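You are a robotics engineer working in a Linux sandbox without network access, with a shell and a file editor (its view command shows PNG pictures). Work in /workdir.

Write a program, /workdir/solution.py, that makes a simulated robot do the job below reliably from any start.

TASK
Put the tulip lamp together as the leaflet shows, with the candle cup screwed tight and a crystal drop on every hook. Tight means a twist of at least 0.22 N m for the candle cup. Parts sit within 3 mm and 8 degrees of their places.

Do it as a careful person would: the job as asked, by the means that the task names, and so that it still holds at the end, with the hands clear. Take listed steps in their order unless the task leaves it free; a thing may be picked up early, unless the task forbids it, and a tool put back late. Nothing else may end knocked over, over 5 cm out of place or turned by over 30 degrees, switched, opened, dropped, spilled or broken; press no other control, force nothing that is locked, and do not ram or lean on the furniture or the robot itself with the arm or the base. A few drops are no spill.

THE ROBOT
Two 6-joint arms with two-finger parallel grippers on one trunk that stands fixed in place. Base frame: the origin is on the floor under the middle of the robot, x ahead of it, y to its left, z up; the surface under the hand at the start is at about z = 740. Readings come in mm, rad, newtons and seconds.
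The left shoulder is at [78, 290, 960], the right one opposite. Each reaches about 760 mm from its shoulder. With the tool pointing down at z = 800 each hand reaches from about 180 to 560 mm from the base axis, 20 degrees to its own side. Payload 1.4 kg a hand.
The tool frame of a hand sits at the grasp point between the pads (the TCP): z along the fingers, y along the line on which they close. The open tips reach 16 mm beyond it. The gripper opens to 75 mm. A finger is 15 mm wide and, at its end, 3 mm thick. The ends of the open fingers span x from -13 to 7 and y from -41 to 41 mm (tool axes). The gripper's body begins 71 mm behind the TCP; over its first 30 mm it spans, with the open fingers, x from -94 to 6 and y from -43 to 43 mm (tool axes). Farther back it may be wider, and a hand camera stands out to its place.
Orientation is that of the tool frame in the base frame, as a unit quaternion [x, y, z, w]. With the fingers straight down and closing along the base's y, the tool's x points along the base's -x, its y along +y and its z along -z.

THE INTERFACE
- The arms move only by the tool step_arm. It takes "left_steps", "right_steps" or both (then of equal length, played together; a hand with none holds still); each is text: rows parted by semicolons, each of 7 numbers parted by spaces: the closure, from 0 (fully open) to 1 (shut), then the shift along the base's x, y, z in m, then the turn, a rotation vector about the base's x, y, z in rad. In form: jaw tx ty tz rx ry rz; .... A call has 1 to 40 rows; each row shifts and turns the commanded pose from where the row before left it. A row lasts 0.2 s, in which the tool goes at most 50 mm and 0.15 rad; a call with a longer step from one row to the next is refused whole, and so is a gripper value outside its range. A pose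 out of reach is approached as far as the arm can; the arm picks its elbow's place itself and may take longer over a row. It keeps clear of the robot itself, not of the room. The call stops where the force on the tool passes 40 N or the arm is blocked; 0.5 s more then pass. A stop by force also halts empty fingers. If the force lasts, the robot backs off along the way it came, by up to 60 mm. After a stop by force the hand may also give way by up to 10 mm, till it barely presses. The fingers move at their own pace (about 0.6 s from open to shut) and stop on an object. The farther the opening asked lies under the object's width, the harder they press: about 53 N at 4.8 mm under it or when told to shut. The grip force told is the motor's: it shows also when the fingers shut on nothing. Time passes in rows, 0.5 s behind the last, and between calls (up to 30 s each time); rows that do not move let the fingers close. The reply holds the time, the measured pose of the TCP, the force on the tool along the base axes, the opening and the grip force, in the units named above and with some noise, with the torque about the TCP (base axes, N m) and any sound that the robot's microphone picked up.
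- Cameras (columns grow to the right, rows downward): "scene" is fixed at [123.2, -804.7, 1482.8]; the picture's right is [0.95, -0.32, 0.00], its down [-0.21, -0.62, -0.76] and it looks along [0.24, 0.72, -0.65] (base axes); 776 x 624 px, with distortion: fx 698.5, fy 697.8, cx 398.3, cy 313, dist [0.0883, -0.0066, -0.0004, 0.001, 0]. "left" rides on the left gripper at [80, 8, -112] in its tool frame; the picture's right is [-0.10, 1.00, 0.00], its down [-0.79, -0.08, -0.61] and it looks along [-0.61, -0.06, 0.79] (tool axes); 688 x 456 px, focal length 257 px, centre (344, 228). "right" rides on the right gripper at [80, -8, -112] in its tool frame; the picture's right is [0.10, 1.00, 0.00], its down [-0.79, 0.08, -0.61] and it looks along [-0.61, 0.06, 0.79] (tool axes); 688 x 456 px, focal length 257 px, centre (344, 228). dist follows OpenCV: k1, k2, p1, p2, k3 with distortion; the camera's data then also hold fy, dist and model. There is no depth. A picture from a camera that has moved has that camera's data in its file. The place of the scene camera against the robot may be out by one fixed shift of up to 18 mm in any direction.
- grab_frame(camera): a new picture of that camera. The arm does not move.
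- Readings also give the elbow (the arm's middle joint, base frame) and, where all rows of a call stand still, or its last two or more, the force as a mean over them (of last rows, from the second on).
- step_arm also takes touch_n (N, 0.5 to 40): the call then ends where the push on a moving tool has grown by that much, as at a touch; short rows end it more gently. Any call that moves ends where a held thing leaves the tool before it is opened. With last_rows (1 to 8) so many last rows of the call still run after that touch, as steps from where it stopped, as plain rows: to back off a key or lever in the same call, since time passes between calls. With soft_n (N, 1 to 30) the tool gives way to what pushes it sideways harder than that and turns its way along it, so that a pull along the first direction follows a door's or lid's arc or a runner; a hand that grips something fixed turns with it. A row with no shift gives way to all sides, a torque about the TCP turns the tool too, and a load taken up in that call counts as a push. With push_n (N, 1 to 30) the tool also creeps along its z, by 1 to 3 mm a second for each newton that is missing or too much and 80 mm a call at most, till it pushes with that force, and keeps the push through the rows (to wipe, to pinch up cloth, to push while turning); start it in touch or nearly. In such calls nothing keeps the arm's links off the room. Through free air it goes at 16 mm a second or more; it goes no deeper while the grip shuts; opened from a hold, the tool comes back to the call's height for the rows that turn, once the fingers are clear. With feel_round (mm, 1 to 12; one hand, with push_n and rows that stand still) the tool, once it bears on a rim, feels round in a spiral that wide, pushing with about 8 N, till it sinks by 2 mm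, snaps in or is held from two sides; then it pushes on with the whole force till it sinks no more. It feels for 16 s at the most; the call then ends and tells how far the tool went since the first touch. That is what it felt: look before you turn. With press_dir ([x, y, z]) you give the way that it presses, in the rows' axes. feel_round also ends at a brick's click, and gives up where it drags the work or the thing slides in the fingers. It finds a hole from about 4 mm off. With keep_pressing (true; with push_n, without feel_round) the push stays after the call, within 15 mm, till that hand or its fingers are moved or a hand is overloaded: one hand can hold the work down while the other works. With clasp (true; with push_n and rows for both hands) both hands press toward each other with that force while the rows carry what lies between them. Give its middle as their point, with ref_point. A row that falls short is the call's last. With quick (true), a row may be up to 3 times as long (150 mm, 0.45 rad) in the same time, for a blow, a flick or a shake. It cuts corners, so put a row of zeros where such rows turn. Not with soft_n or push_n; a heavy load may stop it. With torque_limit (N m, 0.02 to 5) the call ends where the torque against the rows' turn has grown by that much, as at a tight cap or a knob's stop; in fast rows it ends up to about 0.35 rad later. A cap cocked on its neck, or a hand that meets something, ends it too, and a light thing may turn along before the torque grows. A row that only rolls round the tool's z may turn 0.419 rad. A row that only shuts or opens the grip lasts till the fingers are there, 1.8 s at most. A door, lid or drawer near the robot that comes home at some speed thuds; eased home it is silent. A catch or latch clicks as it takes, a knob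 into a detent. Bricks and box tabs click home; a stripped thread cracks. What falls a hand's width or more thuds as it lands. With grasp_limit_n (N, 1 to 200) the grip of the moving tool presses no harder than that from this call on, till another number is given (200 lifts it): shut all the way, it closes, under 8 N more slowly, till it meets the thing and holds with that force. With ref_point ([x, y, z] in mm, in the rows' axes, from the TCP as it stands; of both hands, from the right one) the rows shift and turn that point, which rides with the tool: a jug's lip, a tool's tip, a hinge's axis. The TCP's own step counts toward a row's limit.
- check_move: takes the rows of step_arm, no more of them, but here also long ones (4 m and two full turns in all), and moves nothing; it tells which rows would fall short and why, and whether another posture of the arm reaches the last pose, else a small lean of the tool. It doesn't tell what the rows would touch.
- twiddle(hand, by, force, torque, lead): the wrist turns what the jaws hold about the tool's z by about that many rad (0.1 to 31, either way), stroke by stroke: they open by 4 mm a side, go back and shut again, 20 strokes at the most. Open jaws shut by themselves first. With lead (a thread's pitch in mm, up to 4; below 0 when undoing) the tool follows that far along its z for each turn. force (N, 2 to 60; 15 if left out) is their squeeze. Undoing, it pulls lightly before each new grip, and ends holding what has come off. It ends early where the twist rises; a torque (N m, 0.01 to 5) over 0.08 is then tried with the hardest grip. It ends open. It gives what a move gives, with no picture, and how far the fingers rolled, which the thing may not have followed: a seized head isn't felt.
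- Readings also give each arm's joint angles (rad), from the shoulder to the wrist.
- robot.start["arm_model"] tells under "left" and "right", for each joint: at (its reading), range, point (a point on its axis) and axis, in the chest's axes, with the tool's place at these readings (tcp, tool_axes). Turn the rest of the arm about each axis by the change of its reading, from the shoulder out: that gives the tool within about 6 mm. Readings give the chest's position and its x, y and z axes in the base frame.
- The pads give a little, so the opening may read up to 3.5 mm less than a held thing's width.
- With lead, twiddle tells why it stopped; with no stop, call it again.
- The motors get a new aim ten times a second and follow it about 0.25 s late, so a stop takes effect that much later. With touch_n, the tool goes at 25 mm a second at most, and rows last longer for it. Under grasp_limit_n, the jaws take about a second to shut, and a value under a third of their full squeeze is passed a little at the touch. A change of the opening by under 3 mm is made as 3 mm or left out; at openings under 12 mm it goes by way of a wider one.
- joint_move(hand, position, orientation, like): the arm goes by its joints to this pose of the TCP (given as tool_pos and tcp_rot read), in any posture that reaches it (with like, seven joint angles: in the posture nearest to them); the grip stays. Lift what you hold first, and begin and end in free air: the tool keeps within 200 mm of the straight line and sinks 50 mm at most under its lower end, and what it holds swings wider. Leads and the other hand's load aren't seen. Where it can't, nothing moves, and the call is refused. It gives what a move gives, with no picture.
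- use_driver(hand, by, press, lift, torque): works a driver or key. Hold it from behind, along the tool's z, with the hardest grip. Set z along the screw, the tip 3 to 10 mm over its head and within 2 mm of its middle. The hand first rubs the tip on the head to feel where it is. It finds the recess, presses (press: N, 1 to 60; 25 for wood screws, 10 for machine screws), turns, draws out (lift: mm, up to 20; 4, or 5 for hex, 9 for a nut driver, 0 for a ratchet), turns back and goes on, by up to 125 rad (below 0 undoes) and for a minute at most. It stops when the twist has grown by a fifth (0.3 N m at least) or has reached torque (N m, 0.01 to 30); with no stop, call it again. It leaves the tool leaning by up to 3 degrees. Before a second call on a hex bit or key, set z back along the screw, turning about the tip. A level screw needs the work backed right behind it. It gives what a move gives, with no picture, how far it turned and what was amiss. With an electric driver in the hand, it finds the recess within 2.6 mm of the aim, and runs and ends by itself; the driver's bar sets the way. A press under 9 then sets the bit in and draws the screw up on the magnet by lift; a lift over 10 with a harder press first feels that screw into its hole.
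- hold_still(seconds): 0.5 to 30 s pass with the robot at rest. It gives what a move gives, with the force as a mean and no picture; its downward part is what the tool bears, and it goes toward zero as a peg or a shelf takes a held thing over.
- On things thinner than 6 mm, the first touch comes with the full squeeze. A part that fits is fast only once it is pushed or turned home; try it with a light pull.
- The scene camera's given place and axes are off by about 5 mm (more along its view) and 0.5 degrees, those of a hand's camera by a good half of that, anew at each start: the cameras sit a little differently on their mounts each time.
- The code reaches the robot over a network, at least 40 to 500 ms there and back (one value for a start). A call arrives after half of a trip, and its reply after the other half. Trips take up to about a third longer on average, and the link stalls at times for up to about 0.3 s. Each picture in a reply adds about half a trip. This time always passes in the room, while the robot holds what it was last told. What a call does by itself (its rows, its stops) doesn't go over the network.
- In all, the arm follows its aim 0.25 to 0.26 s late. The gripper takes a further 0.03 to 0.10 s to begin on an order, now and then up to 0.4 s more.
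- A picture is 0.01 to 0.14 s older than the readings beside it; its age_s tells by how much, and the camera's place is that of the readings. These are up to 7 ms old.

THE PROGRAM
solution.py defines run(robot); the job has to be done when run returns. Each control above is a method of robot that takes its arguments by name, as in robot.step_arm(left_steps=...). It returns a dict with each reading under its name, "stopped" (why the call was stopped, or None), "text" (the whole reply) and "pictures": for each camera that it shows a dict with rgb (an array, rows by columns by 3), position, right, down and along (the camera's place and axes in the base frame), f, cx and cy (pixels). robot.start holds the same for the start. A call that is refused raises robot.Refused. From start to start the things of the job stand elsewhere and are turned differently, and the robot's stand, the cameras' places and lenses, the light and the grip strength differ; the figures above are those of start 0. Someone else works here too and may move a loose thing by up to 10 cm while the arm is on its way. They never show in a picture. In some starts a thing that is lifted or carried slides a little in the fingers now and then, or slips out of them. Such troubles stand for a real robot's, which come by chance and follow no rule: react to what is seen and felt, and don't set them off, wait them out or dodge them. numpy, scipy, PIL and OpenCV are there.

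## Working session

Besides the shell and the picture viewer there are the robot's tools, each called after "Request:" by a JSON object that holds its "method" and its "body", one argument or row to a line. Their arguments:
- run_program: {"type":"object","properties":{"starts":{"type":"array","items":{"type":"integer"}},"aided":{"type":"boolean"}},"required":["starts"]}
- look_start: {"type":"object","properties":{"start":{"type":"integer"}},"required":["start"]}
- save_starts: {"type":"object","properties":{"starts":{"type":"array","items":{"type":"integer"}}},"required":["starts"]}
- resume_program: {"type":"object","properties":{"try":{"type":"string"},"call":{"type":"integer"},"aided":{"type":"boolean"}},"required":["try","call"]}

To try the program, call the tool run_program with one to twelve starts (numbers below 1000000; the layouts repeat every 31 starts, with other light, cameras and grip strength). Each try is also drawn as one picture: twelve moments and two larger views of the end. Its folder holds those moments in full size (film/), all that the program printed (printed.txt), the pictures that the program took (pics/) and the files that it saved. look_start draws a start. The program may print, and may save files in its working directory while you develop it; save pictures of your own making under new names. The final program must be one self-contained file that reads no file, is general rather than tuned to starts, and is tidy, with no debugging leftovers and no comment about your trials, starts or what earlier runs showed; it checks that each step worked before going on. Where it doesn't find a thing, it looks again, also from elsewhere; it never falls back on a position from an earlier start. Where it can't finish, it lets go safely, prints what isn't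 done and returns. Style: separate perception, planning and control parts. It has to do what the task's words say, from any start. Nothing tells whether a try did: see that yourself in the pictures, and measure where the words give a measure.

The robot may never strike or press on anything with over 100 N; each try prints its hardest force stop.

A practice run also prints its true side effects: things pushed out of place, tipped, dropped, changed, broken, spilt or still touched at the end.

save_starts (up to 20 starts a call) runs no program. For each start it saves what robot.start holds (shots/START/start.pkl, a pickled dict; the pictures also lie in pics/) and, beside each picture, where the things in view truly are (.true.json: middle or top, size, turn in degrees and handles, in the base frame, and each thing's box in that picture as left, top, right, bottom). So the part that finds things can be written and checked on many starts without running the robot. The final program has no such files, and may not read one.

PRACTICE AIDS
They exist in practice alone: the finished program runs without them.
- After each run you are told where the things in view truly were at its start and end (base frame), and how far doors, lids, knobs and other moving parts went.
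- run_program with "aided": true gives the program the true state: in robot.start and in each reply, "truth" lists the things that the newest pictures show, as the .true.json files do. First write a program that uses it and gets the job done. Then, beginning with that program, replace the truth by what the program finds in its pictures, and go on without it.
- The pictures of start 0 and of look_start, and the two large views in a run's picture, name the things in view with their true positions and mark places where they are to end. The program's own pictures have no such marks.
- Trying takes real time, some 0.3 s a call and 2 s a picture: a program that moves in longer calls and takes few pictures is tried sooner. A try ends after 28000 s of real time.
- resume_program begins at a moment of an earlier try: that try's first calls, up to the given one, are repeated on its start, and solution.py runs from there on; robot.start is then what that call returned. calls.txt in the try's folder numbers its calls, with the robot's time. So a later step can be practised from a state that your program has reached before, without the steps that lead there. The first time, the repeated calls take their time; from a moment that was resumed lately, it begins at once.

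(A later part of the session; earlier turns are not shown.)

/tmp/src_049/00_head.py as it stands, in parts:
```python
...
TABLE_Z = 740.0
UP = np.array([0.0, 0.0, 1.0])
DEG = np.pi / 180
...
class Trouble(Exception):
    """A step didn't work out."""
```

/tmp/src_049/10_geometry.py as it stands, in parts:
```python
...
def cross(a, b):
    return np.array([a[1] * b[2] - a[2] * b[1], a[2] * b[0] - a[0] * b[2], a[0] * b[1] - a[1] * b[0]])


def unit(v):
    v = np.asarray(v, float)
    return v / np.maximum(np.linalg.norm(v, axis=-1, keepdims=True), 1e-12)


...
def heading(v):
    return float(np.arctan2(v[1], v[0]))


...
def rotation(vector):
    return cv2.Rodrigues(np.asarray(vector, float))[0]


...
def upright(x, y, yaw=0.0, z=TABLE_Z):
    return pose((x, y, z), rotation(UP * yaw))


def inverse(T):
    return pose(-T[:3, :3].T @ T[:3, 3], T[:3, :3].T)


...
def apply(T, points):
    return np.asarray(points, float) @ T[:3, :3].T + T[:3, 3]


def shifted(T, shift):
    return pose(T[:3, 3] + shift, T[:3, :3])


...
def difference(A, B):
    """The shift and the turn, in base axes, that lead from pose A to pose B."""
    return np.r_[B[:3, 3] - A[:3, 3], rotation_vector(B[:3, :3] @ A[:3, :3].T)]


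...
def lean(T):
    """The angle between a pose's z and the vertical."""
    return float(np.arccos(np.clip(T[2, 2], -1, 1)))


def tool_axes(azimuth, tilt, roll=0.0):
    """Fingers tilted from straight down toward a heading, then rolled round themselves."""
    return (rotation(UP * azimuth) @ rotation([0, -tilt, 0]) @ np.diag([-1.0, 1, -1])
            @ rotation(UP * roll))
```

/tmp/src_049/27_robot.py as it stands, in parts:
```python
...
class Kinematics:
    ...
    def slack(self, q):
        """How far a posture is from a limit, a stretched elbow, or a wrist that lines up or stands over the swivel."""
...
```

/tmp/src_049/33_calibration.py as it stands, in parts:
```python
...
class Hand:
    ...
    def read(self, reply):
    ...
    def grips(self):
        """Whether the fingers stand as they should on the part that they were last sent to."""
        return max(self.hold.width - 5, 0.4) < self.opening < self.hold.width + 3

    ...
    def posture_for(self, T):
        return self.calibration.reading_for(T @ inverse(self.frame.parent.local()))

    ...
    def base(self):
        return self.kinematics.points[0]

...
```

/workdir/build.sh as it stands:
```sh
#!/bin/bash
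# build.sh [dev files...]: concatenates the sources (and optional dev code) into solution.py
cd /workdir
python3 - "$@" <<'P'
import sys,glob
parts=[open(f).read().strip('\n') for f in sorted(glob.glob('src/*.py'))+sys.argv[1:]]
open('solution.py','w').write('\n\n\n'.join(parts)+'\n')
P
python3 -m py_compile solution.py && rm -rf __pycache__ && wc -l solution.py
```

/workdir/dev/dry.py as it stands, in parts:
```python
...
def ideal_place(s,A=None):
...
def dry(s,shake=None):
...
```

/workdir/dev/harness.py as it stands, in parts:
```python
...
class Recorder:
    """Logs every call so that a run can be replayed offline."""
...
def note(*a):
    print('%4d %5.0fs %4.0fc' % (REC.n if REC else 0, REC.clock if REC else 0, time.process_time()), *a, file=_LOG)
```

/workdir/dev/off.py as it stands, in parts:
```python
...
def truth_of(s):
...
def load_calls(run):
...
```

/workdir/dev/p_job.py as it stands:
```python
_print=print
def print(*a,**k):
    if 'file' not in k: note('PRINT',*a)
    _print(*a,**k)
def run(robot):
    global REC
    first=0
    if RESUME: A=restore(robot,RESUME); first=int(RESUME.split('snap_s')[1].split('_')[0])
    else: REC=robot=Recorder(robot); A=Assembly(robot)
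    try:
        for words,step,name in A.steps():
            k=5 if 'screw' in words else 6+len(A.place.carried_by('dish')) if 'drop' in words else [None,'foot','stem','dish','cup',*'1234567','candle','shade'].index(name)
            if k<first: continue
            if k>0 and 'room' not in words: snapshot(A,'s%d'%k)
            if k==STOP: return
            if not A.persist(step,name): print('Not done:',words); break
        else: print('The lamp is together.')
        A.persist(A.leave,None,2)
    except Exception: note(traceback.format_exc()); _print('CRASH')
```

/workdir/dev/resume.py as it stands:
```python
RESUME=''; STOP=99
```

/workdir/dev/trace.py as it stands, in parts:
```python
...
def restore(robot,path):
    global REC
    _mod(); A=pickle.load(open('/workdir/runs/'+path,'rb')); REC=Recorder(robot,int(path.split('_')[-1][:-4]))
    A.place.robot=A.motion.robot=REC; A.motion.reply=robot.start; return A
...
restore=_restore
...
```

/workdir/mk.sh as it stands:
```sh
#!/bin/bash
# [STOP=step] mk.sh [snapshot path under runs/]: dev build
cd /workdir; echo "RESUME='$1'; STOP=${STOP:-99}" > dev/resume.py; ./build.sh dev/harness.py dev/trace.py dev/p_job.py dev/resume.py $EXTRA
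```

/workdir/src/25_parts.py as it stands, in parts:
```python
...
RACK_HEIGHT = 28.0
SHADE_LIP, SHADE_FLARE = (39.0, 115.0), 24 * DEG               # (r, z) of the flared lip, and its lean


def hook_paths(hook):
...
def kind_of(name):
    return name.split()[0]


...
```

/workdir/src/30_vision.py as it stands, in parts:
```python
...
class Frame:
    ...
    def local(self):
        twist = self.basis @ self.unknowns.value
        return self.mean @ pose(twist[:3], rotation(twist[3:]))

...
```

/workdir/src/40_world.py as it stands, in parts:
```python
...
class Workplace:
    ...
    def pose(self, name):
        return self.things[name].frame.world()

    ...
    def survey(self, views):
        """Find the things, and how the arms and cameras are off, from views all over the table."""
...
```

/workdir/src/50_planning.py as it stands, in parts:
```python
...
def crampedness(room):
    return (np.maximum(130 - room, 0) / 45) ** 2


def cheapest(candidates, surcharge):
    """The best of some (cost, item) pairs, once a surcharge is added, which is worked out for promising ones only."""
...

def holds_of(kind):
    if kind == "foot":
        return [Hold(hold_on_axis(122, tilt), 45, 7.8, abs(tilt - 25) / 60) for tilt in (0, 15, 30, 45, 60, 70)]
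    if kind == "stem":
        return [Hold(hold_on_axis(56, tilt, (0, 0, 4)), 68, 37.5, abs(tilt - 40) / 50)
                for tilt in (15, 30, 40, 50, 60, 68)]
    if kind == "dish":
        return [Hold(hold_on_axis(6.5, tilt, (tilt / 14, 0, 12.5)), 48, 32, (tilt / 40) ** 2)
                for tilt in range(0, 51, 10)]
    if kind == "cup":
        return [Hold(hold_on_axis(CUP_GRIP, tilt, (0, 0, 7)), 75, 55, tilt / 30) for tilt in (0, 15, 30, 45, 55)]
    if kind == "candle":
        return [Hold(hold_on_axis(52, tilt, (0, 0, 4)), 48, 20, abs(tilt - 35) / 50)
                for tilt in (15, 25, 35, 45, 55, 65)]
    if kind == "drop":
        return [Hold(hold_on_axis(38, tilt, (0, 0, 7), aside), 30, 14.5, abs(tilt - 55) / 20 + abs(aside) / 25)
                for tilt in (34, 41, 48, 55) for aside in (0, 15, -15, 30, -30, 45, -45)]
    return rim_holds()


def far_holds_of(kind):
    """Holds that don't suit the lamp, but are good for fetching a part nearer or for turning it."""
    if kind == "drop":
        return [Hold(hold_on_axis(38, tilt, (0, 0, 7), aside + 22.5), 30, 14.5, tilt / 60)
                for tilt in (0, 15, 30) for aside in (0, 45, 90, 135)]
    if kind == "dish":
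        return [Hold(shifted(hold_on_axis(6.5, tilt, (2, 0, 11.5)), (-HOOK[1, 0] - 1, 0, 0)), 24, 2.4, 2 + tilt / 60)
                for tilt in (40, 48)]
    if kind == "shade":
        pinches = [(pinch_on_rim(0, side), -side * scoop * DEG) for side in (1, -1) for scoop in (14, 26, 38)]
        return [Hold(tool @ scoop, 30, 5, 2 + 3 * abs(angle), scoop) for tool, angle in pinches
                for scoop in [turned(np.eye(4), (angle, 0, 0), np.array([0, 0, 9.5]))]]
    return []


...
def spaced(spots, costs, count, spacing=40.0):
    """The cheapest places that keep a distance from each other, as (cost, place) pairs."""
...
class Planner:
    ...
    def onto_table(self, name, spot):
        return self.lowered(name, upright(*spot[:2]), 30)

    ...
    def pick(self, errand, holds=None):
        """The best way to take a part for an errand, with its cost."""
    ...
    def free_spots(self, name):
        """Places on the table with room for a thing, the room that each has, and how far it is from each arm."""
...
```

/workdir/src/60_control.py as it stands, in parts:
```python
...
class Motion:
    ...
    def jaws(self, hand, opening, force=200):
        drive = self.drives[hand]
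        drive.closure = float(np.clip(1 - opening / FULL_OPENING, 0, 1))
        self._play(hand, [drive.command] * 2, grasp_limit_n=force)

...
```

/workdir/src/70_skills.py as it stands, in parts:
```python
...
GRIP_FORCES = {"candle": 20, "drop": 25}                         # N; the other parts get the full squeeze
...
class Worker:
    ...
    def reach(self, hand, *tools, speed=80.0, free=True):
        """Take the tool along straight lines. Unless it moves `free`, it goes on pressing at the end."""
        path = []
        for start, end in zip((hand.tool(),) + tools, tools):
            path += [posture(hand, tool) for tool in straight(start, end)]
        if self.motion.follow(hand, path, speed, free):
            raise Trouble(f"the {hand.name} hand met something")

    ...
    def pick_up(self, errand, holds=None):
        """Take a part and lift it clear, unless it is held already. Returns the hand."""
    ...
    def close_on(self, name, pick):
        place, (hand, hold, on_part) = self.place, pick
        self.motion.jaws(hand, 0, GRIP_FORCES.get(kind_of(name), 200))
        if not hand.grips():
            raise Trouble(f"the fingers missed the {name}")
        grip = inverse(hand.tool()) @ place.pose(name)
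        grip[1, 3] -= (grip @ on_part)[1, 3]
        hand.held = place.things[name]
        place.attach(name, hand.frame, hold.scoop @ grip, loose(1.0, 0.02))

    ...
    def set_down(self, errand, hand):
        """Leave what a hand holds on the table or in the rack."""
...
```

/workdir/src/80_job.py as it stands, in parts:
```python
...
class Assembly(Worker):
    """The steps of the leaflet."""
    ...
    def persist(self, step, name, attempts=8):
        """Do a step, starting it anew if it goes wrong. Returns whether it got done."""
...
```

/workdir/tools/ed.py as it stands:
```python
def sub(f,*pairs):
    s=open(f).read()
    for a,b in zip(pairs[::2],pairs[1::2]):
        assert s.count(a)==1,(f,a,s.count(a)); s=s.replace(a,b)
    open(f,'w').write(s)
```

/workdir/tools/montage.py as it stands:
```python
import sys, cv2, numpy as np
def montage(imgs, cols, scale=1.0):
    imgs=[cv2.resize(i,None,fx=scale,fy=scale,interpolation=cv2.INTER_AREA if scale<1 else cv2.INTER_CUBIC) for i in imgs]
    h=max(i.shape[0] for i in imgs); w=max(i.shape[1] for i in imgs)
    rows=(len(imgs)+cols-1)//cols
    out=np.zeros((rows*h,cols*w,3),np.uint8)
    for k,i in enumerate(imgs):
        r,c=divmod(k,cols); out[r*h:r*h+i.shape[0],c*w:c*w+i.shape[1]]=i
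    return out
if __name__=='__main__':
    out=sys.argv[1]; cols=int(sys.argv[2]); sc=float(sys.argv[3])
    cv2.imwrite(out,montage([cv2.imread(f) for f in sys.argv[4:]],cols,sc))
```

```bash
cd /workdir; sed -n '490,612p' runs/052_start346/log.txt | grep -v "follow . miss.*F\[ *-\?[0-2]  *-\?[0-2]  *-\?[0-2]\] *$" | cut -c1-230; sed -n 1,141p src/27_robot.py
```

```text
 386   912s  279c    nudge [ 6.3 -3. ] [-0.8 -0.2 -0.1  0.3 -1.1 -0.3]
 387   913s  279c    nudge [ 5.9 -4.8] [-1.2 -1.3  1.3 10.8 -6.1  0.1]
 388   914s  279c    nudge [-7.1 -2.3] [ 0.4  0.2  0.4 -7.2 -5.5 -0.2]
 389   915s  279c    nudge [0.1 4.8] [ 0.  -0.6  1.2 -1.1  7.4  1.4]
 389   915s  279c   trim L 0.42
 391   915s  280c    search_in_hand INHAND candle False 0.42
 391   915s  280c   look LR fo:69/1598 di:72/985 le:54/224 cu:62/442 ca:42/116 dr1:72/162 dr2:78/207 ho:74/765 | candle[  0.   -0.8 191.2] lean0.5 TRUE c[0. 0.] z190.0 t1 ft0
 392   918s  280c    nudge [0.4 3.1] [-0.1 -0.4  0.   0.3  5.2 -0.4]
 393   919s  280c    nudge [ 0.1 -2.7] [-0.1  1.2 -2.2  2.  -3.3 -0.4]
 393   919s  280c   trim L 0.08
 396   921s  281c    search_in_hand INHAND candle False 0.37
 396   921s  281c   look LR fo:70/1632 di:72/1069 le:54/229 cu:62/391 ca:37/99 dr1:74/162 dr2:77/240 ho:75/823 | candle[  0.4  -0.3 180.5] lean0.1 TRUE c[0. 0.] z177.0 t0 ft0
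 399   925s  282c    search_in_hand INHAND candle False 0.31
 399   925s  282c   look LR fo:66/1825 di:69/1255 le:52/228 cu:55/398 ca:30/63 dr1:74/171 dr2:72/284 ho:73/954 | candle[  0.1  -0.5 168.1] lean0.1 TRUE c[0. 0.] z164.0 t0 ft0
 400   928s  282c  follow L miss[-0.5  0.8 -5.9] q[ -1   2  19 -17  -3  -1] bias[1 0 1 2 1 2] load[12  8  3  0] F[0 0 4] 
 400   928s  282c  let_go L foot [..6]
 401   929s  282c   jaws L (48,) -> 48.0
 405   932s  283c   search foot False 
 405   932s  283c  look LR fo:67/1927 di:72/1280 le:50/228 cu:57/357 dr1:75/182 dr2:72/290 ho:74/1003 | candle[  0.4  -0.9 163.8] lean0.2 TRUE c[ 0. -1.] z163.0 t0 ft0 | drop 6 eye r58.1 side2.0 z-1.5 lean2.8 c[ 56.5 -13.1] z61.8 
 405   932s  283c  !! fit the candle doesn't sit in its place
 405   932s  283c PRINT Trouble: the candle doesn't sit in its place
 405   932s  283c recover candle
 405   932s  283c  back_out
 406   934s  283c   jaws L (48,) -> 48.0
 407   935s  283c   jaws R (30,) -> 30.0
 407   935s  283c  seek candle
 409   943s  284c   follow R miss[ 0.1  0.4 -1. ] q[-1  3  0  0 -4 -4] bias[ 0 -1  2 -1 -1 -1] load[0 0 0 0] F[-3 -1 -1] 
 412   943s  286c    search candle False 
 412   943s  286c   relocate candle True [ 492. -121.  903.]
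 412   943s  287c  seek foot
 415   943s  294c    search foot True [ 492. -120.]
 415   943s  294c   relocate foot True [ 492. -120.  740.]
 415   943s  295c fit candle
 415   943s  295c fit shade
 415   943s  295c  bring shade
 415   943s  295c   make_handy shade
 415   943s  296c    pick_up shade [..14]
 415   943s  296c     approach shade Pick(left,tilt50,az0) [..1]
 416   957s  296c      jaws L (30,) -> 30.0
 418   960s  297c       search shade True [858. 244.]
 418   960s  297c       search leaflet True [ 897. -191.]
 418   960s  297c      look L sh:62/260 | candle[ -0.2  -1.3 162.8] lean4.5 TRUE c[ 0. -1.] z163.0 t0 ft0 | drop 6 eye r58.1 side1.9 z-1.5 lean2.8 c[ 56.6 -13. ] z61.4 TRUE c[39. 42.] z62.0 t2 ft0
 419   963s  298c     !! pick_up the shade is out of reach
 419   963s  298c    !! make_handy the shade is out of reach
 419   963s  298c   !! bring the shade is out of reach
 419   963s  298c  !! fit the shade is out of reach
 419   963s  298c PRINT Trouble: the shade is out of reach
 419   963s  298c recover shade
 419   963s  298c  back_out
 420   964s  298c   jaws L (30,) -> 30.0
 421   965s  298c   jaws R (30,) -> 30.0
 421   965s  298c  seek shade
 421   965s  298c   park R
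 425   969s  300c    search shade True [851. 246.]
 425   969s  300c   relocate shade True [851. 246. 740.]
 425   969s  300c  seek foot
 430   981s  307c    search foot True [ 492. -120.]
 430   981s  307c   relocate foot True [ 492. -120.  740.]
 430   981s  308c fit shade
 430   981s  308c  bring shade
 430   981s  308c   make_handy shade
 430   981s  309c    !! make_handy the shade is out of reach
 430   981s  309c   !! bring the shade is out of reach
 430   981s  309c  !! fit the shade is out of reach
 430   981s  309c PRINT Trouble: the shade is out of reach
 430   981s  309c recover shade
 430   981s  309c  back_out
 431   990s  309c   jaws L (30,) -> 30.0
 432   991s  309c   jaws R (30,) -> 30.0
 432   991s  309c  seek shade
 432   991s  309c   park L
 433   995s  309c   park R
 437   999s  311c    search shade True [852. 247.]
 437   999s  311c   relocate shade True [852. 247. 740.]
 437   999s  312c  seek foot
 442  1012s  319c    search foot True [ 492. -119.]
 442  1012s  319c   relocate foot True [ 492. -119.  740.]
 442  1012s  320c fit shade
 442  1012s  320c  bring shade
 442  1012s  320c   make_handy shade
 442  1012s  321c    pick_up shade [..14]
 442  1012s  321c     approach shade Pick(left,tilt62,az0) [..1]
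 443  1021s  321c      jaws L (30,) -> 30.0
 445  1026s  322c       search leaflet False 
 445  1026s  322c      look L sh:59/294 le:12/72 | candle[  0.1  -1.1 163.2] lean0.2 TRUE c[ 0. -1.] z163.0 t0 ft0 | drop 6 eye r58.2 side1.9 z-1.8 lean2.8 c[ 56.5 -12.9] z61.0 TRUE c[ 56. -13.] z62.0 t3 ft0
 447  1029s  322c      look L sh:51/312 | candle[  0.1  -1.1 163.2] lean0.2 TRUE c[ 0. -1.] z163.0 t0 ft0 | drop 6 eye r58.2 side1.9 z-1.8 lean2.8 c[ 56.5 -12.9] z61.0 TRUE c[ 56. -13.] z62.0 t3 ft0
 448  1032s  322c      follow L miss[ 0.7 -1.3 -0.5] q[  1   8 -14   4  -3  -1] bias[ 2  7 -6  0  4 -1] load[0 0 0 0] F[-6  0  0] 
 448  1032s  322c      trim L 0.95
 449  1033s  322c REPLY step_arm stopped in row 2 (left hand): the held thing left the tool; the commanded pose is now the measured one | left joints allow a turn about the tool's z of: [0.349, -0.175] stopped in row 2 (left hand)
 450  1034s  322c     jaws L (0, 200) -> 0.0
 450  1034s  322c     !! pick_up the fingers missed the shade
 450  1034s  322c    !! make_handy the fingers missed the shade
 450  1034s  322c   !! bring the fingers missed the shade
 450  1034s  322c  !! fit the fingers missed the shade
 450  1034s  322c PRINT Trouble: the fingers missed the shade
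 450  1034s  322c recover shade
 450  1034s  322c  back_out
 451  1035s  322c   jaws L (30,) -> 30.0
 453  1040s  322c   jaws R (30,) -> 30.0
 453  1040s  322c  seek shade
 453  1040s  322c   park L
 454  1045s  322c   park R
 458  1049s  325c    search leaflet True [ 893. -254.]
 458  1049s  325c   relocate leaflet True [ 893. -254.  740.]
 458  1049s  325c    search shade False 
# ======================================================================
# The robot's model
# ======================================================================

JOINTS = [0, 1, 3, 4, 5, 6]                                    # the readings that belong to real joints
MID_POSTURE = np.array([0.0, 0.3, 1.55, 0.0, np.pi / 2, 0.0])
FULL_OPENING = 75.0
CAMERA_PLACE = np.array([80.0, 0.0, -112.0])
FINGER_SECTIONS = [(16, -6, 3), (-8, -28, 7), (-34, -52, 17), (-56, -94, 34), (-70, -94, 34)]   # z, least x, thickness
LINK_MASSES = (1.4, 1.0, 0.6, 0.8)


def rod(length, radius):
    """A capped cylinder along z."""
    return Shape(Lathe([(0, -radius, PLAIN, 0), (0.7 * radius, -0.8 * radius, PLAIN, 0), (radius, 0, PLAIN, 0),
                        (radius, length, PLAIN, 0), (0.7 * radius, length + 0.8 * radius, PLAIN, 0),
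                        (0, length + radius, PLAIN, 0)]), spacing=25.0)


def between(start, end):
    """A pose at `start` whose z points to `end`."""
    z = unit(end - start)
    x = unit(cross((0.31, 0.95, 0.02), z))
    return pose(start, np.array([x, cross(z, x), z]).T)


@lru_cache(maxsize=None)
def finger_shape(opening, margin=0):
    return Shape(*(Block([(x, side * (opening / 2 + y), z + margin * (z > 0))
                          for z, back, thick in ends for x in (back - margin, 6 + margin)
                          for y in (-margin / 3, thick + margin)])
                   for side in (1, -1) for ends in zip(FINGER_SECTIONS, FINGER_SECTIONS[1:])))


def finger_borders(opening):
    """The edges of the fingers that their own camera sees."""
    paths, outward = [], []
    for side in (1, -1):
        pad = side * opening / 2
        paths += [[(7.6, pad + side * y, z) for y, z in ((2.4, 10.9), (6.8, -14), (19.3, -43.9))],
                  [(-22.7, pad, -8), (-43.2, pad, -40)]]
        outward += [(0, side, 0), (0, -side, 0)]
    return Shape(Borders(paths, outward, BLACK))


PALM = Shape(box((-94, -48, -101), (8, 48, -70)), box((-76, -33, -200), (-10, 33, -101)))
STALK = Shape(box((-10, -14, -126), (80, 14, -110)), box((66, -23, -134), (100, 23, -100)))
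TRUNK = [Shape(box((-150, -430, 805), (170, 430, 850)), spacing=25.0),
         Shape(box((-110, -90, 850), (20, 90, 1600)), spacing=40.0),
         Shape(box((10, 250, 850), (110, 350, 990)), spacing=25.0),
         Shape(box((10, -350, 850), (110, -250, 990)), spacing=25.0)]
TRUNK_SCREENS = [(shape, pose((8, 0, 6))) for shape in TRUNK]  # what it may hide from a camera, with a margin


class Kinematics:
    """One arm as its readings describe it: a swivel, three parallel hinges, a yaw and a roll."""

    def __init__(self, model, chest):
        self.range = np.array(model["range"])[JOINTS]
        self.rest = np.array(model["at"])[JOINTS]
        self.points = np.array(model["point"])[JOINTS] + chest
        self.axes = unit(np.array(model["axis"])[JOINTS])
        self.tool = pose(np.array(model["tcp"]) + chest, nearest_rotation(np.transpose(model["tool_axes"])))
        self.start_tool = self.tool
        self.tool, self.points, self.axes = self.chain(MID_POSTURE)
        self.rest = MID_POSTURE
        self.wrist = self.points[5] + self.axes[5] * ((self.points[4] - self.points[5]) @ self.axes[5])
        self.spans = np.diff([*self.points[:4], self.wrist], axis=0) @ (1, 0, 1j)       # in the arm's own plane
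        self.links = [rod(np.linalg.norm(self.points[k + 1] - self.points[k]), 43) for k in (1, 2, 3)]

    def chain(self, q):
        """The tool's pose, and a point on each joint's axis with its direction."""
        R, t = np.eye(3), np.zeros(3)
        points, axes = np.empty((6, 3)), np.empty((6, 3))
        for k, (point, axis) in enumerate(zip(self.points, self.axes)):
            points[k], axes[k] = R @ point + t, R @ axis
            R = R @ rotation(axis * (q[k] - self.rest[k]))
            t = points[k] - R @ point
        return pose(t, R) @ self.tool, points, axes

    def forward(self, q):
        return self.chain(q)[0]

    def jacobian(self, q):
        T, points, axes = self.chain(q)
        return np.r_[np.cross(axes, T[:3, 3] - points).T, axes.T]

    def joints(self, T):
        """The posture that reaches a pose, whatever the joints' ranges, or None."""
        P, A = self.points, self.axes
        motion = T @ inverse(self.tool)
        wrist = apply(motion, self.wrist)
        swivel = angle_about(A[0], self.wrist - P[0], wrist - P[0])
        back = rotation(-swivel * A[0])
        R, wrist = back @ motion[:3, :3], P[0] + back @ (wrist - P[0])
        yaw = np.arcsin(np.clip((A[1] @ R @ A[5]) * (A[1] @ cross(A[4], A[5])), -1, 1))
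        pitch = angle_about(A[1], A[5], R @ A[5])
        pitched = rotation(pitch * A[1])
        roll = angle_about(A[5], A[4], (pitched @ rotation(yaw * A[4])).T @ R @ A[4])
        span = wrist - pitched @ (self.wrist - P[3]) - P[1]
        upper, fore = P[2] - P[1], P[3] - P[2]
        cosine = (span @ span - upper @ upper - fore @ fore) / (2 * np.sqrt((upper @ upper) * (fore @ fore)))
        if abs(cosine) > 0.995:
            return None
        elbow = np.arccos(cosine) - angle_about(A[1], upper, fore)
        shoulder = angle_about(A[1], upper + rotation(elbow * A[1]) @ fore, span)
        return self.rest + [swivel, shoulder, elbow, wrap(pitch - shoulder - elbow), yaw, roll]

    def slack(self, q):
        """How far a posture is from a limit, a stretched elbow, or a wrist that lines up or stands over the swivel."""
        if q is None:
            return -1.0
        bend = angle_about(self.axes[1], self.points[2] - self.points[1], self.points[3] - self.points[2])
        radius = (self.spans[0] + self.spans[1:] @ np.exp(-1j * np.cumsum(q[1:4] - self.rest[1:4]))).real
        return min((q - self.range[:, 0]).min(), (self.range[:, 1] - q).min(), (radius - 45) / 150,
                   (bend + q[2] - self.rest[2] - 0.15) / 2, 1.4 - abs(q[4] - np.pi / 2))

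    def posture(self, angles, position, quaternion, elbow):
        """The joint angles that agree best with all of an arm's readings."""
        q = np.array(angles)[JOINTS]
        T, points, axes = self.chain(q)
        elbow_rows = np.cross(axes, points[2] - points).T * [1, 1, 0, 0, 0, 0]
        rows = np.r_[np.eye(6), self.jacobian(q), elbow_rows]
        errors = np.r_[np.zeros(6), difference(T, pose(position, Rotation.from_quat(quaternion).as_matrix())),
                       elbow - points[2]]
        noise = np.repeat([1e-3, 1e-3, 0.07, 7e-4, 0.1], 3)
        return q + np.linalg.lstsq(rows / noise[:, None], errors / noise, rcond=None)[0]

    def weight_torques(self, q):
        """What the arm's own weight puts on each joint, in N m."""
        T, points, axes = self.chain(q)
        centres = np.r_[(points[1:3] + points[2:4]) / 2, apply(T, [(-43, 0, -190), (-43, 0, -100)])]
        carried = np.arange(6)[:, None] <= [1, 2, 3, 5]
        arms = np.cross(centres - points[:, None], -UP)
        return 9.81e-3 * (np.einsum("jkc,jc->jk", arms, axes) * carried) @ LINK_MASSES

    def link_solids(self, q):
        """The upper arm, forearm and wrist, each as a shape with its pose."""
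        _, points, axes = self.chain(q)
        ends = [points[2], points[3], points[4] + 12 * axes[4]]
        return [(link, between(start, end)) for link, start, end in zip(self.links, points[1:4], ends)]
```

```bash
cd /workdir; python3 dev/ov.py 052 1.6 2 445,shade,130 447,shade,130; cat dev/dry.py | head -70; cat > /tmp/tr.py <<'E'
exec(open('/workdir/dev/off.py').read())
C=load_calls(glob.glob('/workdir/runs/052*')[0])
for n,name,a,r in C:
    if 444<=n<=458:
        t=[x for x in r.get('truth',[]) if 'shade' in x['name']]
        print(n,name,np.round(r['left_tool_pos'],1) if 'left_tool_pos' in r else '',r.get('left_opening'),t and t[0].get('middle'))
E
python3 /tmp/tr.py
```

```text
"dry runs of the planning: ideal arms, true things"
exec(open('/workdir/dev/off.py').read())
import traceback,os
class FakeRobot:
    def __init__(s,start): s.start=start
    class Refused(Exception): pass
def ideal_place(s,A=None):
    S=pickle.load(open(f'/workdir/shots/{s}/start.pkl','rb')); A=(A or Assembly)(FakeRobot(S)); W=A.place
    cache=f'/workdir/dev/cache_{s}.pkl'; T=truth_of(s); D={k:t for k,t in T if k!='drop'}
    if not os.path.exists(cache):
        V=[W.view(h,S['pictures'][h.name]) for h in W.hands]+[W.view(None,S['pictures']['scene'])]
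        W.table=TableTop(V)
        for k,t in D.items(): W.stand(k,t)
        for k in ('leaflet','block'):
            if k not in D and W.search(k,V): D[k]=W.pose(k)
        pickle.dump((W.table.sides,D),open(cache,'wb'))
    sides,D=pickle.load(open(cache,'rb')); W.table=TableTop.__new__(TableTop); W.things={}
    near=min(min(apply(t,SHAPES[k].cloud)[:,0].min() for k,t in D.items())-15,400)
    W.table.sides=np.array([[-1,0,max(near,170)],[1,0,-near-700],[0,1,-600],[0,-1,-600]],float)
    if 'leaflet' not in D or np.linalg.norm(D['leaflet'][:2,3]-(D['rack'][0,3]+290,-330))>220: D['leaflet']=upright(max(D['rack'][0,3],D['foot'][0,3]-60 if D['foot'][1,3]<-150 else 0)+260,-330,0)
    for k,t in D.items(): W.stand(k,t)
    W.enter_drops(); return A
def put_q(hand,q):
    hand.q=np.array(q); hand.frame.parent=Frame(np.eye(4),hand.PLAY,ToolFrame(hand.calibration,hand.q))
LOG=[]
def why(C,q):
    out=[]
    for k,sol in enumerate(arm_solids(C.hand,q,C.opening,C.load)):
        sp=C.felt if k==0 else C.met if k==6 else (); p='finger palm stalk wrist fore upper load'.split()[k]
        if k not in (0,6) or 'table' not in C.grazed or height_over_table(sol)<-2: out.append((height_over_table(sol),p,'table'))
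        out+=[(gap(sol,o,ARM_GUARD),p,'arm%d'%(j%6)) for j,o in enumerate(C.other_arm)]+[(gap(sol,o),p,n) for n,o in C.things.items() if n not in sp]+[(gap(sol,(t,np.eye(4)),TRUNK_GUARD),p,'trunk%d'%j) for j,t in enumerate(TRUNK) if k not in(4,5)]
    return '%.0f,%s,%s'%min(out)
class FakeMotion:
    def __init__(s,A): s.A=A; s.robot=A.place.robot; s.t=0; s.n=0; s.k=0
    def follow(s,hand,path,speed=200.,free=True,**k):
        W=s.A.place; s.n+=1; s.t+=len(timed(hand.kinematics,[hand.q]+list(path),speed))*.2+1.2
        if speed<140:
            near=[n for n,b in W.things.items() if b is not hand.held and gap((finger_shape(round(hand.opening)),hand.tool_at(path[-1])),(b.shape,b.frame.world()))<12 or gap((finger_shape(round(hand.opening)),hand.tool()),(b.shape,b.frame.world()))<12]
            C=Clearance(W,hand,hand.opening,None,felt=near,grazed=['table','rack'],other_arm=present_solids(W.other(hand))); g=min(C(q) for q in path[::2]+path[-1:])
            if g<1.5: LOG.append('!%s:%s'%(traceback.extract_stack()[-3].name[:5],why(C,min(path[::2]+path[-1:],key=C))))
        put_q(hand,path[-1])
    def jaws(s,hand,opening,force=200): hand.opening=opening; s.t+=1.5
    def twist(s,hand): s.k+=1; return 0.05 if s.k<4 else 1.0
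    def __getattr__(s,n): return lambda *a,**k:None
class Sure(dict):
    def __missing__(s,k): return Support(100,100)
Hand.grips=lambda h:(setattr(h,'opening',h.hold.width),True)[1]
class Dry(Assembly):
    def look(s,*h,**k): return Sure()
    def trim(s,*a,**k): return True
    def release_cup(s,hand,by):
        s.motion.jaws(hand,hand.hold.opening); s.place.stand('foot',s.place.pose('foot')@upright(0,0,by,0)); return 0
    def close_on(s,name,pick):
        z=np.array(pick.hold.tool)
        LOG.append('%s:%s%.0f%s'%(name[:2],pick.hand.name[0].upper(),180-lean(z)/DEG,('/%.0f'%(heading(z[:,2])/DEG) if 'drop' in name else '')+('*' if pick.hold.cost>=2 and 'drop' not in name else '')))
        return super().close_on(name,pick)
    def carry(s,errand,hand):
        w=super().carry(errand,hand)
        if w.cost: LOG[-1]+='+%.1f'%w.cost
        return w
    def turn_lamp(s,a):
        if a: LOG.append('T%.0f'%(a/DEG))
        super().turn_lamp(a)
    def get_round_cup(s,a):
        r=super().get_round_cup(a)
        if r[2]<a-.2 or a>3.3: LOG.append('(%s%.0f %.0f)'%(r[0].name[0].upper(),180-lean(r[0].hold.tool)/DEG,r[2]/DEG))
        return r
def dry(s,shake=None):
    A=ideal_place(s,Dry); A.motion=FakeMotion(A); LOG.clear(); t=time.process_time(); W=A.place
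    for h in W.hands: h.opening=0; put_q(h,posture_at(h,SURVEY[-1]))
444 step_arm [765.  258.7 888. ] 30.0 None
445 grab_frame  None None
446 step_arm [795.2 253.4 876.2] 30.0 None
447 grab_frame  None None
448 step_arm [805.6 248.2 867.2] 30.0 None
449 step_arm [805.9 248.4 868.1] 0.0 None
450 joint_move [806.7 249.2 871. ] 0.0 None
451 step_arm [807.4 249.  873.6] 30.0 None
452 step_arm [767.2 259.8 894.9] 30.0 None
453 step_arm [767.2 259.7 894.8] 30.0 None
454 step_arm [ 250.   400.6 1000.1] 30.0 None
455 step_arm [ 250.   400.6 1000.1] 30.0 None
456 grab_frame  None None
457 grab_frame  None None
458 grab_frame  None None
```

View /workdir/view/m.png

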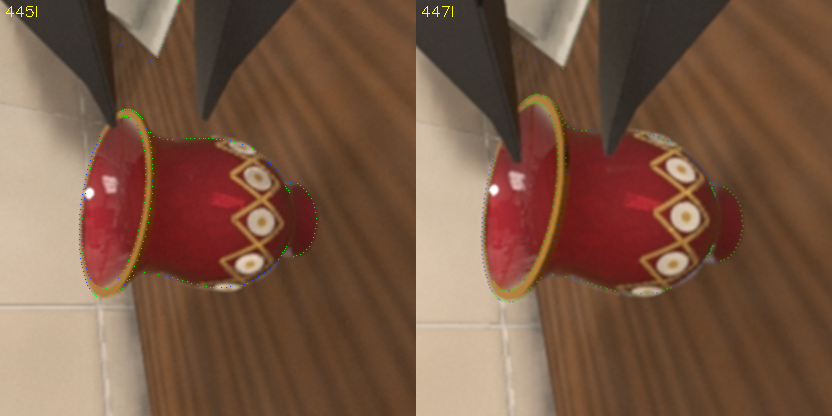

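```bash
cd /workdir; cat src/60_control.py
```

```text
# ======================================================================
# Control: moving joints that are soft and stick
# ======================================================================

class Drive:
    """Commands one arm, leading each joint by what its friction swallows."""

    SLACK = np.array([0.0072, 0.008, 0.007, 0.012, 0.0135, 0.0105])     # rad, at no load
    SLACK_PER_TORQUE = np.array([0, 0.0016, 0.0015, 0.008, 0.004, 0])   # rad per N m
    DROOP_PER_TORQUE = np.array([0, 0.00045, 0.00055, 0.002, 0.002, 0])
    GIVE = np.array([0.0125, 0.0125, 0.0125, 0.085, 0.085, 0.085])      # rad per N m of load
    PULSE_YIELD = 0.42          # how far a joint goes per rad that a one-row pulse exceeds its sticking

    def __init__(self, hand):
        self.hand = hand
        self.command = hand.q.copy()
        self.closure = 1 - hand.opening / FULL_OPENING
        self.bias = np.zeros(6)
        self.push = 0.0             # N, straight down

    def load_torques(self, q):
        """What the weight of the thing held, or the hand's push, puts on each joint."""
        held = self.hand.held
        T, points, axes = self.hand.kinematics.chain(q)
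        point = apply(T @ held.frame.local(), held.shape.middle) if held else T[:3, 3]
        weight = 9.81 * MASSES[kind_of(held.name)] if held else 0.0
        return (weight - self.push) * (np.cross(point - points, -UP) * axes).sum(1) / 1000

    def aim(self, q, sense=0):
        """The command that holds a posture, or that drags the joints to it in the given senses."""
        own, load = self.hand.kinematics.weight_torques(q), self.load_torques(q)
        slack = self.SLACK + self.SLACK_PER_TORQUE * np.abs(own + load)
        command = q + self.bias + sense * slack - self.DROOP_PER_TORQUE * own - self.GIVE * load
        return np.clip(command, *self.hand.kinematics.range.T)

    def rest(self, q):
        """The command to stay at a posture. Friction bears part of a heavy load, as a long lag counts as a block."""
        give = self.GIVE * self.load_torques(q) * (self.push == 0)
        return self.aim(q, np.sign(give) * (np.abs(give) > 0.02) * 0.8 * ramp(np.abs(give).sum(), 0.14, 0.2))

    def commands_along(self, postures):
        """A command for each posture; joints that have next to no way to go are left to stick."""
        anchor, sense, commands = self.hand.q, np.zeros(6), []
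        moving = np.ptp(np.r_[[anchor], postures], axis=0) > 0.002
        for q in postures:
            change = np.where(moving & (np.abs(q - anchor) > 0.0003), q - anchor, 0)
            sense, anchor = np.where(change == 0, sense, np.sign(change)), anchor + change
            commands.append(self.aim(q, sense))
        return commands

    def pulse(self, change):
        """Commands that make joints slip by these small angles and stick again."""
        q, sense = self.hand.q, np.sign(change)
        return [self.aim(q), self.aim(q, sense) + 0.004 * sense + change / self.PULSE_YIELD, self.aim(q + change)]

    def rows(self, commands):
        """The rows that give these commands, as (closure, shift, turn)."""
        rows, before = [], self.hand.kinematics.forward(self.command)
        for self.command in commands:
            after = self.hand.kinematics.forward(self.command)
            step = difference(before, after)
            pieces = int(max(np.linalg.norm(step[:3]) / 49, np.linalg.norm(step[3:]) / 0.148)) + 1
            rows += [np.r_[self.closure, step[:3] / 1000 / pieces, step[3:] / pieces]] * pieces
            before = after
        return rows

    def learn(self, goal, joints, gain):
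        """Take part of a free move's miss as lasting."""
        self.bias = np.clip(self.bias + gain * joints * np.clip(goal - self.hand.q, -0.015, 0.015), -0.05, 0.05)


class Motion:
    """Plays paths on the robot and keeps the hands' readings fresh."""

    def __init__(self, robot, hands):
        self.robot, self.hands = robot, hands
        self.drives = {hand: Drive(hand) for hand in hands}
        self.reply = robot.start

    def _take(self, reply):
        self.reply = reply
        for hand in self.hands:
            hand.read(reply)
        return reply

    def _play(self, hand, commands, **options):
        """Returns why the call stopped, or None."""
        rows = self.drives[hand].rows(commands)
        for first in range(0, len(rows), 40):
            text = "; ".join(" ".join(f"{x:.7f}" for x in row) for row in rows[first:first + 40])
            reply = self._take(self.robot.step_arm(**{f"{hand.name}_steps": text}, **options))
            stopped = reply["stopped"] or ("out of reach" if "out of reach" in reply["text"] else None)
            lost = hand.held if hand.held and not hand.grips() else None
            if lost:
                lost.frame.seat(lost.frame.world(), loose(0, 0))
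                hand.held = None
            if stopped:
                self.resume(hand)
            if lost:
                raise Trouble(f"the {lost.name} slipped out")
            if stopped:
                return stopped
        return None

    def resume(self, hand):
        """After a call that ended where it chose to, go on from the present posture."""
        self.drives[hand].command = hand.q.copy()
        self.recentre(hand)

    def recentre(self, hand):
        """Give the command to stay as a whole pose. Rows give only changes, so their small errors add up."""
        drive = self.drives[hand]
        command = drive.rest(hand.q) - drive.bias
        T = hand.kinematics.forward(command)
        try:
            self._take(self.robot.joint_move(hand=hand.name, position=T[:3, 3].tolist(),
                                             orientation=Rotation.from_matrix(T[:3, :3]).as_quat().tolist(),
                                             like=list(self.reply[f"{hand.name}_joint angles"])))
        except self.robot.Refused:
            return
        drive.command, drive.bias = command, np.zeros(6)

    def follow(self, hand, path, speed=200.0, free=True):
        """Go through postures at about this speed in mm/s. Returns why the call stopped, or None."""
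        drive, start = self.drives[hand], hand.q
        commands = drive.commands_along(timed(hand.kinematics, [start] + list(path), speed))
        stopped = self._play(hand, commands + commands[-1:] * 2 + [drive.rest(path[-1])] * free)
        if free and not stopped:
            drive.learn(path[-1], np.abs(path[-1] - start) > 0.012, 0.35)
        return stopped

    def relax(self, hand):
        """Stop pressing on whatever the hand touches."""
        self._play(hand, [self.drives[hand].aim(hand.q)])

    def bear_down(self, hand, force):
        """Push straight down with this force, also through the moves that follow."""
        drive, commands = self.drives[hand], []
        if force != drive.push:
            for drive.push in np.linspace(drive.push, force, 5)[1:]:
                commands.append(drive.aim(hand.q))
            self._play(hand, commands)

    def nudge(self, hand, change):
        """Move joints by a few mrad."""
        drive = self.drives[hand]
        change = np.where(np.abs(change) > 0.001, change, 0)
        goal = hand.q + change
        self._play(hand, drive.pulse(change))
        drive.learn(goal, change != 0, 0.8)

    def jaws(self, hand, opening, force=200):
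        drive = self.drives[hand]
        drive.closure = float(np.clip(1 - opening / FULL_OPENING, 0, 1))
        self._play(hand, [drive.command] * 2, grasp_limit_n=force)

    def twist(self, hand):
        """How hard the hand turns clockwise, seen from above."""
        return self.reply[f"{hand.name}_moment"][2]


def timed(kinematics, path, speed, row_time=0.2):
    """Postures a row apart along a path, easing in and out."""
    path = np.array(path)
    poses = [kinematics.forward(q) for q in path]
    steps = np.array([difference(a, b) for a, b in zip(poses, poses[1:])])
    lengths = np.max([np.linalg.norm(steps[:, :3], axis=1), 300 * np.linalg.norm(steps[:, 3:], axis=1),
                      300 * np.abs(np.diff(path, axis=0)).max(1)], axis=0) + 1e-6
    way = np.r_[0, np.cumsum(lengths)]
    count = int(way[-1] / (speed * row_time)) + 1
    ease = [0.3, 0.7] if count > 2 else []
    pace = np.array(ease + [1.0] * (count - len(ease)) + ease[::-1])
    stops = np.cumsum(pace) / pace.sum() * way[-1]
    return np.transpose([np.interp(stops, way, joint) for joint in path.T])
```

```bash
cd /workdir; cat dev/off.py | head -30; cat > /tmp/reach.py <<'E'
import sys
sys.argv=['x']
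src=open('/workdir/dev/dry.py').read().split("def dry(")[0]
exec(src)
A=ideal_place(5); W=A.place; L=W.hands[0]; b=L.base(); print('base',b, L.kinematics.range)
for z in (800,855):
  for tilt in (24,38,50,62,70,75,80,90):
    r=max(r for r in range(400,900,2) if L.kinematics.slack(L.posture_for(pose((b[0]+r,b[1],z),tool_axes(0,tilt*DEG))))>=0.06)
    print(z,tilt,r,end=' | ')
  print()
for kind in ('foot','stem','dish','cup','candle','shade','drop'):
    best=0
    for hold in holds_of(kind)+far_holds_of(kind):
        for r in range(900,400,-4):
            T=upright(b[0]+r,b[1],0,TABLE_Z+5*(kind=='drop'))
            tool=T@upright(0,0,-heading(hold.tool[:,2]) if kind!='dish' else 0,0)@hold.tool
            if L.kinematics.slack(L.posture_for(tool))>=0.06 and L.kinematics.slack(L.posture_for(shifted(tool,30*UP)))>=.03: best=max(best,r); break
    D=[]
    for s in range(31):
        for k,t in truth_of(s):
            if k==kind: D.append((round(min(np.hypot(*(t[:2,3]-h.base()[:2])) for h in W.hands)),s))
    print(kind,'max',best,sorted(D)[::-1][:10])
E
python3 /tmp/reach.py
```

```text
"offline helpers"
import glob,pickle,json,sys,time
for f in sorted(glob.glob('/workdir/src/*.py')): exec(compile(open(f).read(),f,'exec'))
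sys.path.insert(0,'/workdir/tools'); sys.path.insert(0,'/workdir/dev')
from montage import montage
np.set_printoptions(precision=2,suppress=True,linewidth=200)
NAMES={'lamp foot':'foot','lamp stem':'stem','drip dish':'dish','crystal drop':'drop','stub candle':'candle','tulip shade':'shade','candle cup':'cup','prism rack':'rack','candle block':'block','leaflet':'leaflet'}
def truth_of(s):
    T={}
    for c in ('scene','left','right'):
        for t in json.load(open(f'/workdir/shots/{s%31}/pics/000_{c}.true.json'))['things']: T[(t['name'],tuple(t['centre']))]=t
    out=[]
    for t in T.values():
        n=NAMES[t['name']]; yaw=t['yaw']*DEG+(np.pi/2 if n in('rack','leaflet') else 0)
        out.append((n,upright(t['centre'][0],t['centre'][1],yaw,t['foot_top_z'][0])))
    return out
def draw(view,fit=None,bodies=None,z=3,crop=None,flip=True,gain=1.4):
    im=cv2.resize(np.clip(view.rgb[...,::-1]*gain,0,255).astype(np.uint8),None,fx=z,fy=z,interpolation=cv2.INTER_CUBIC)
    P=lambda p:(int(round((p[0]+.5)*z-.5)),int(round((p[1]+.5)*z-.5)))
    if fit is not None:
        for m in fit.matches:
            if m.view is view:
                e,_,px,_=fit.residuals(m)
                for p,t,s,ee in zip(px,m.target,m.strength,e):
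                    cv2.circle(im,P(p),1 if z>2 else 0,(0,255,0) if s>0.3 and abs(ee)<1.2 else (255,80,0),-1)
    for b in bodies or []:
        for p in view.visible_outline(b,bodies)[1]: cv2.circle(im,P(p),1 if z>2 else 0,(255,255,0),-1)
    if crop is not None:
        x,y,r=crop; im=cv2.getRectSubPix(im,(int(2*r*z),int(2*r*z)),(float(x*z),float(y*z)))
    return np.ascontiguousarray(im[::-1,::-1]) if flip else im
base [ 59.9 299.8 919.2] [[-2.58  3.02]
 [-1.54  2.06]
 [ 0.03  3.05]
 [-1.54  1.54]
 [ 0.03  3.11]
 [-2.06  2.06]]
800 24 582 | 800 38 640 | 800 50 686 | 800 62 722 | 800 70 740 | 800 75 748 | 800 80 754 | 800 90 758 | 
855 24 570 | 855 38 632 | 855 50 680 | 855 62 720 | 855 70 740 | 855 75 750 | 855 80 758 | 855 90 766 | 
foot max 740 [(702, 13), (670, 15), (659, 5), (655, 7), (623, 9), (611, 26), (607, 18), (579, 20), (575, 29), (569, 21)]
stem max 740 [(692, 10), (691, 13), (658, 20), (658, 3), (657, 18), (641, 30), (625, 2), (601, 4), (589, 7), (571, 9)]
dish max 744 [(697, 13), (554, 19), (502, 30), (469, 2), (468, 7), (457, 9), (457, 5), (447, 20), (444, 16), (428, 18)]
cup max 708 [(568, 2), (542, 18), (537, 1), (530, 17), (514, 6), (497, 21), (496, 5), (487, 22), (480, 13), (472, 25)]
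candle max 732 [(665, 11), (649, 12), (620, 14), (615, 3), (607, 5), (562, 19), (538, 15), (532, 30), (517, 4), (505, 7)]
shade max 788 [(752, 5), (717, 19), (711, 30), (625, 8), (605, 16), (599, 11), (599, 3), (596, 22), (593, 12), (590, 27)]
drop max 708 [(549, 28), (544, 28), (542, 28), (522, 22), (522, 10), (509, 13), (509, 13), (509, 2), (505, 13), (503, 2)]
```

```bash
cd /workdir; cat tools/ed.py; python3 - <<'E'
import sys; sys.path.insert(0,'tools')
from ed import sub
sub('src/50_planning.py',
'for side in (1, -1) for scoop in (14, 26, 38)]','for side in (1, -1) for scoop in (14, 26, 38, 50)]',
'''def holds_of(kind):''','''def tipping(tool, angle):
    """The poses through which the upper finger comes down on the shade's rim and tips it toward the hand."""
    toward, down = unit(tool[:3, 2] * (-1, -1, 0)), -np.sign(tool[2, 1]) * tool[:3, 1]
    lever = SHADE_LEVER[0] * toward + SHADE_LEVER[1] * UP
    return [shifted(tool, 12.5 * down + rotation(tilt * cross(UP, toward)) @ lever - lever)
            for tilt in np.linspace(0, angle, 4)]


def holds_of(kind):''')
sub('src/25_parts.py','''# (r, z) of the flared lip, and its lean
''','''# (r, z) of the flared lip, and its lean
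SHADE_LEVER = (21.3, 121.0)                                    # from the edge that the shade stands on to its rim
''')
sub('src/70_skills.py','''        self.motion.jaws(hand, 0, GRIP_FORCES.get(kind_of(name), 200))
        if not hand.grips():
            raise Trouble(f"the fingers missed the {name}")
        grip = inverse(hand.tool()) @ place.pose(name)
        grip[1, 3] -= (grip @ on_part)[1, 3]
''','''        before = hand.tool()
        if lean(hold.scoop) > 20 * DEG:                         # the closing fingers alone would squeeze it out
            self.reach(hand, *tipping(before, lean(hold.scoop) / 2), speed=30.0)
        self.motion.jaws(hand, 0, GRIP_FORCES.get(kind_of(name), 200))
        if not hand.grips():
            raise Trouble(f"the fingers missed the {name}")
        grip = inverse(before if lean(hold.scoop) else hand.tool()) @ place.pose(name)
        grip[1, 3] -= (grip @ on_part)[1, 3]
''')
E
grep -n "def lean" -A3 src/10_geometry.py; cat dev/harness.py | head -70; grep -n "for name in\|wrap(" dev/trace.py | head
```

```text
def sub(f,*pairs):
    s=open(f).read()
    for a,b in zip(pairs[::2],pairs[1::2]):
        assert s.count(a)==1,(f,a,s.count(a)); s=s.replace(a,b)
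    open(f,'w').write(s)
100:def lean(T):
101-    """The angle between a pose's z and the vertical."""
102-    return float(np.arccos(np.clip(T[2, 2], -1, 1)))
103-
# ---- development harness (never part of the final program) ----
import pickle, time, os, sys
np.set_printoptions(precision=1, suppress=True, linewidth=200)
_LOG = open('log.txt', 'w', buffering=1)
class Recorder:
    """Logs every call so that a run can be replayed offline."""
    def __init__(s, robot, n=0):
        s.robot, s.start, s.Refused, s.n = robot, robot.start, robot.Refused, n
        s.out = open('calls.pkl', 'wb'); s.keep('start', {}, robot.start); s.truth = {}; s.clock = 0
    def keep(s, name, args, reply):
        r = dict(reply); r['pictures'] = {c: {k: v for k, v in p.items() if k != 'rgb'} for c, p in reply.get('pictures', {}).items()}
        pickle.dump((s.n, name, args, r), s.out); s.out.flush()
    def __getattr__(s, name):
        def call(**args):
            reply = getattr(s.robot, name)(**args); s.n += 1; s.keep(name, args, reply)
            s.clock = reply.get('clock', s.clock)
            if name == 'grab_frame' and 'truth' in reply: s.truth = reply['truth']
            if reply.get('stopped') or 'out of reach' in reply.get('text','') or name == 'twiddle' or 'feel_round' in args or 'sound' in reply.get('text', '') or 'heard' in reply.get('text', '') or 'microph' in reply.get('text', ''):
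                note('REPLY', name, reply.get('stopped'), '|', ' '.join(l for l in reply.get('text', '').split('\n') if not l.startswith(('left_', 'right_', 'chest', 'clock')))[:400])
            return reply
        return call
REC = None
def note(*a):
    print('%4d %5.0fs %4.0fc' % (REC.n if REC else 0, REC.clock if REC else 0, time.process_time()), *a, file=_LOG)
31:        return '%s eye r%.1f side%.1f z%.1f lean%.1f c%s z%.1f'%(name,r,r*wrap(heading(e),np.pi/3),e[2],lean(T)/DEG,c[:2],d[2])
100:    if r: note(' '*_depth[0]+'RETURNED LAMP by %.0f'%(wrap(heading(self.pose('foot')[:,0])-h)/DEG))
```

```bash
cd /workdir; cat > dev/p_scoop.py <<'E'
def run(robot):
    global REC
    if RESUME: A=restore(robot,RESUME)
    else:
        REC=robot=Recorder(robot); A=Assembly(robot); A.survey()
    P,W=A.planner,A.place
    for scoop in (38,50,50,38,26,50,38,50):
        holds=[h for h in far_holds_of('shade') if abs(lean(h.scoop)/DEG-scoop)<1]
        def step():
            spots,room,reaches=P.free_spots('shade')
            errands=[(c,P.onto_table('shade',s)) for c,s in spaced(spots,np.abs(reaches.min(0)-520)/40+crampedness(room)/2,8)]
            errand=cheapest(errands,lambda e:P.pick(e,holds)[0])[1]
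            note('SCOOP',scoop,W.pose('shade')[:3,3],errand is not None)
            if errand is None: return
            hand=A.pick_up(errand,holds)
            pk=hand.hold
            d=difference(inverse(pk.tool@inverse(pk.scoop)),hand.held.frame.local())
            note('GRIP lip in tool',apply(hand.held.frame.local(),apply(np.eye(4),[(SHADE_LIP[0]*np.cos(a),SHADE_LIP[0]*np.sin(a),SHADE_LIP[1]) for a in np.arange(0,360,3)*DEG]))[:,2].min().round(1),'axis',hand.held.frame.local()[:3,2].round(2)*100,'opening',hand.opening)
            A.set_down(errand,hand)
        A.persist(step,'shade',2)
    A.persist(A.leave,None,2)
E
EXTRA=dev/p_scoop.py ./mk.sh 052_start346/snap_s1
```

```text
3122 solution.py
```

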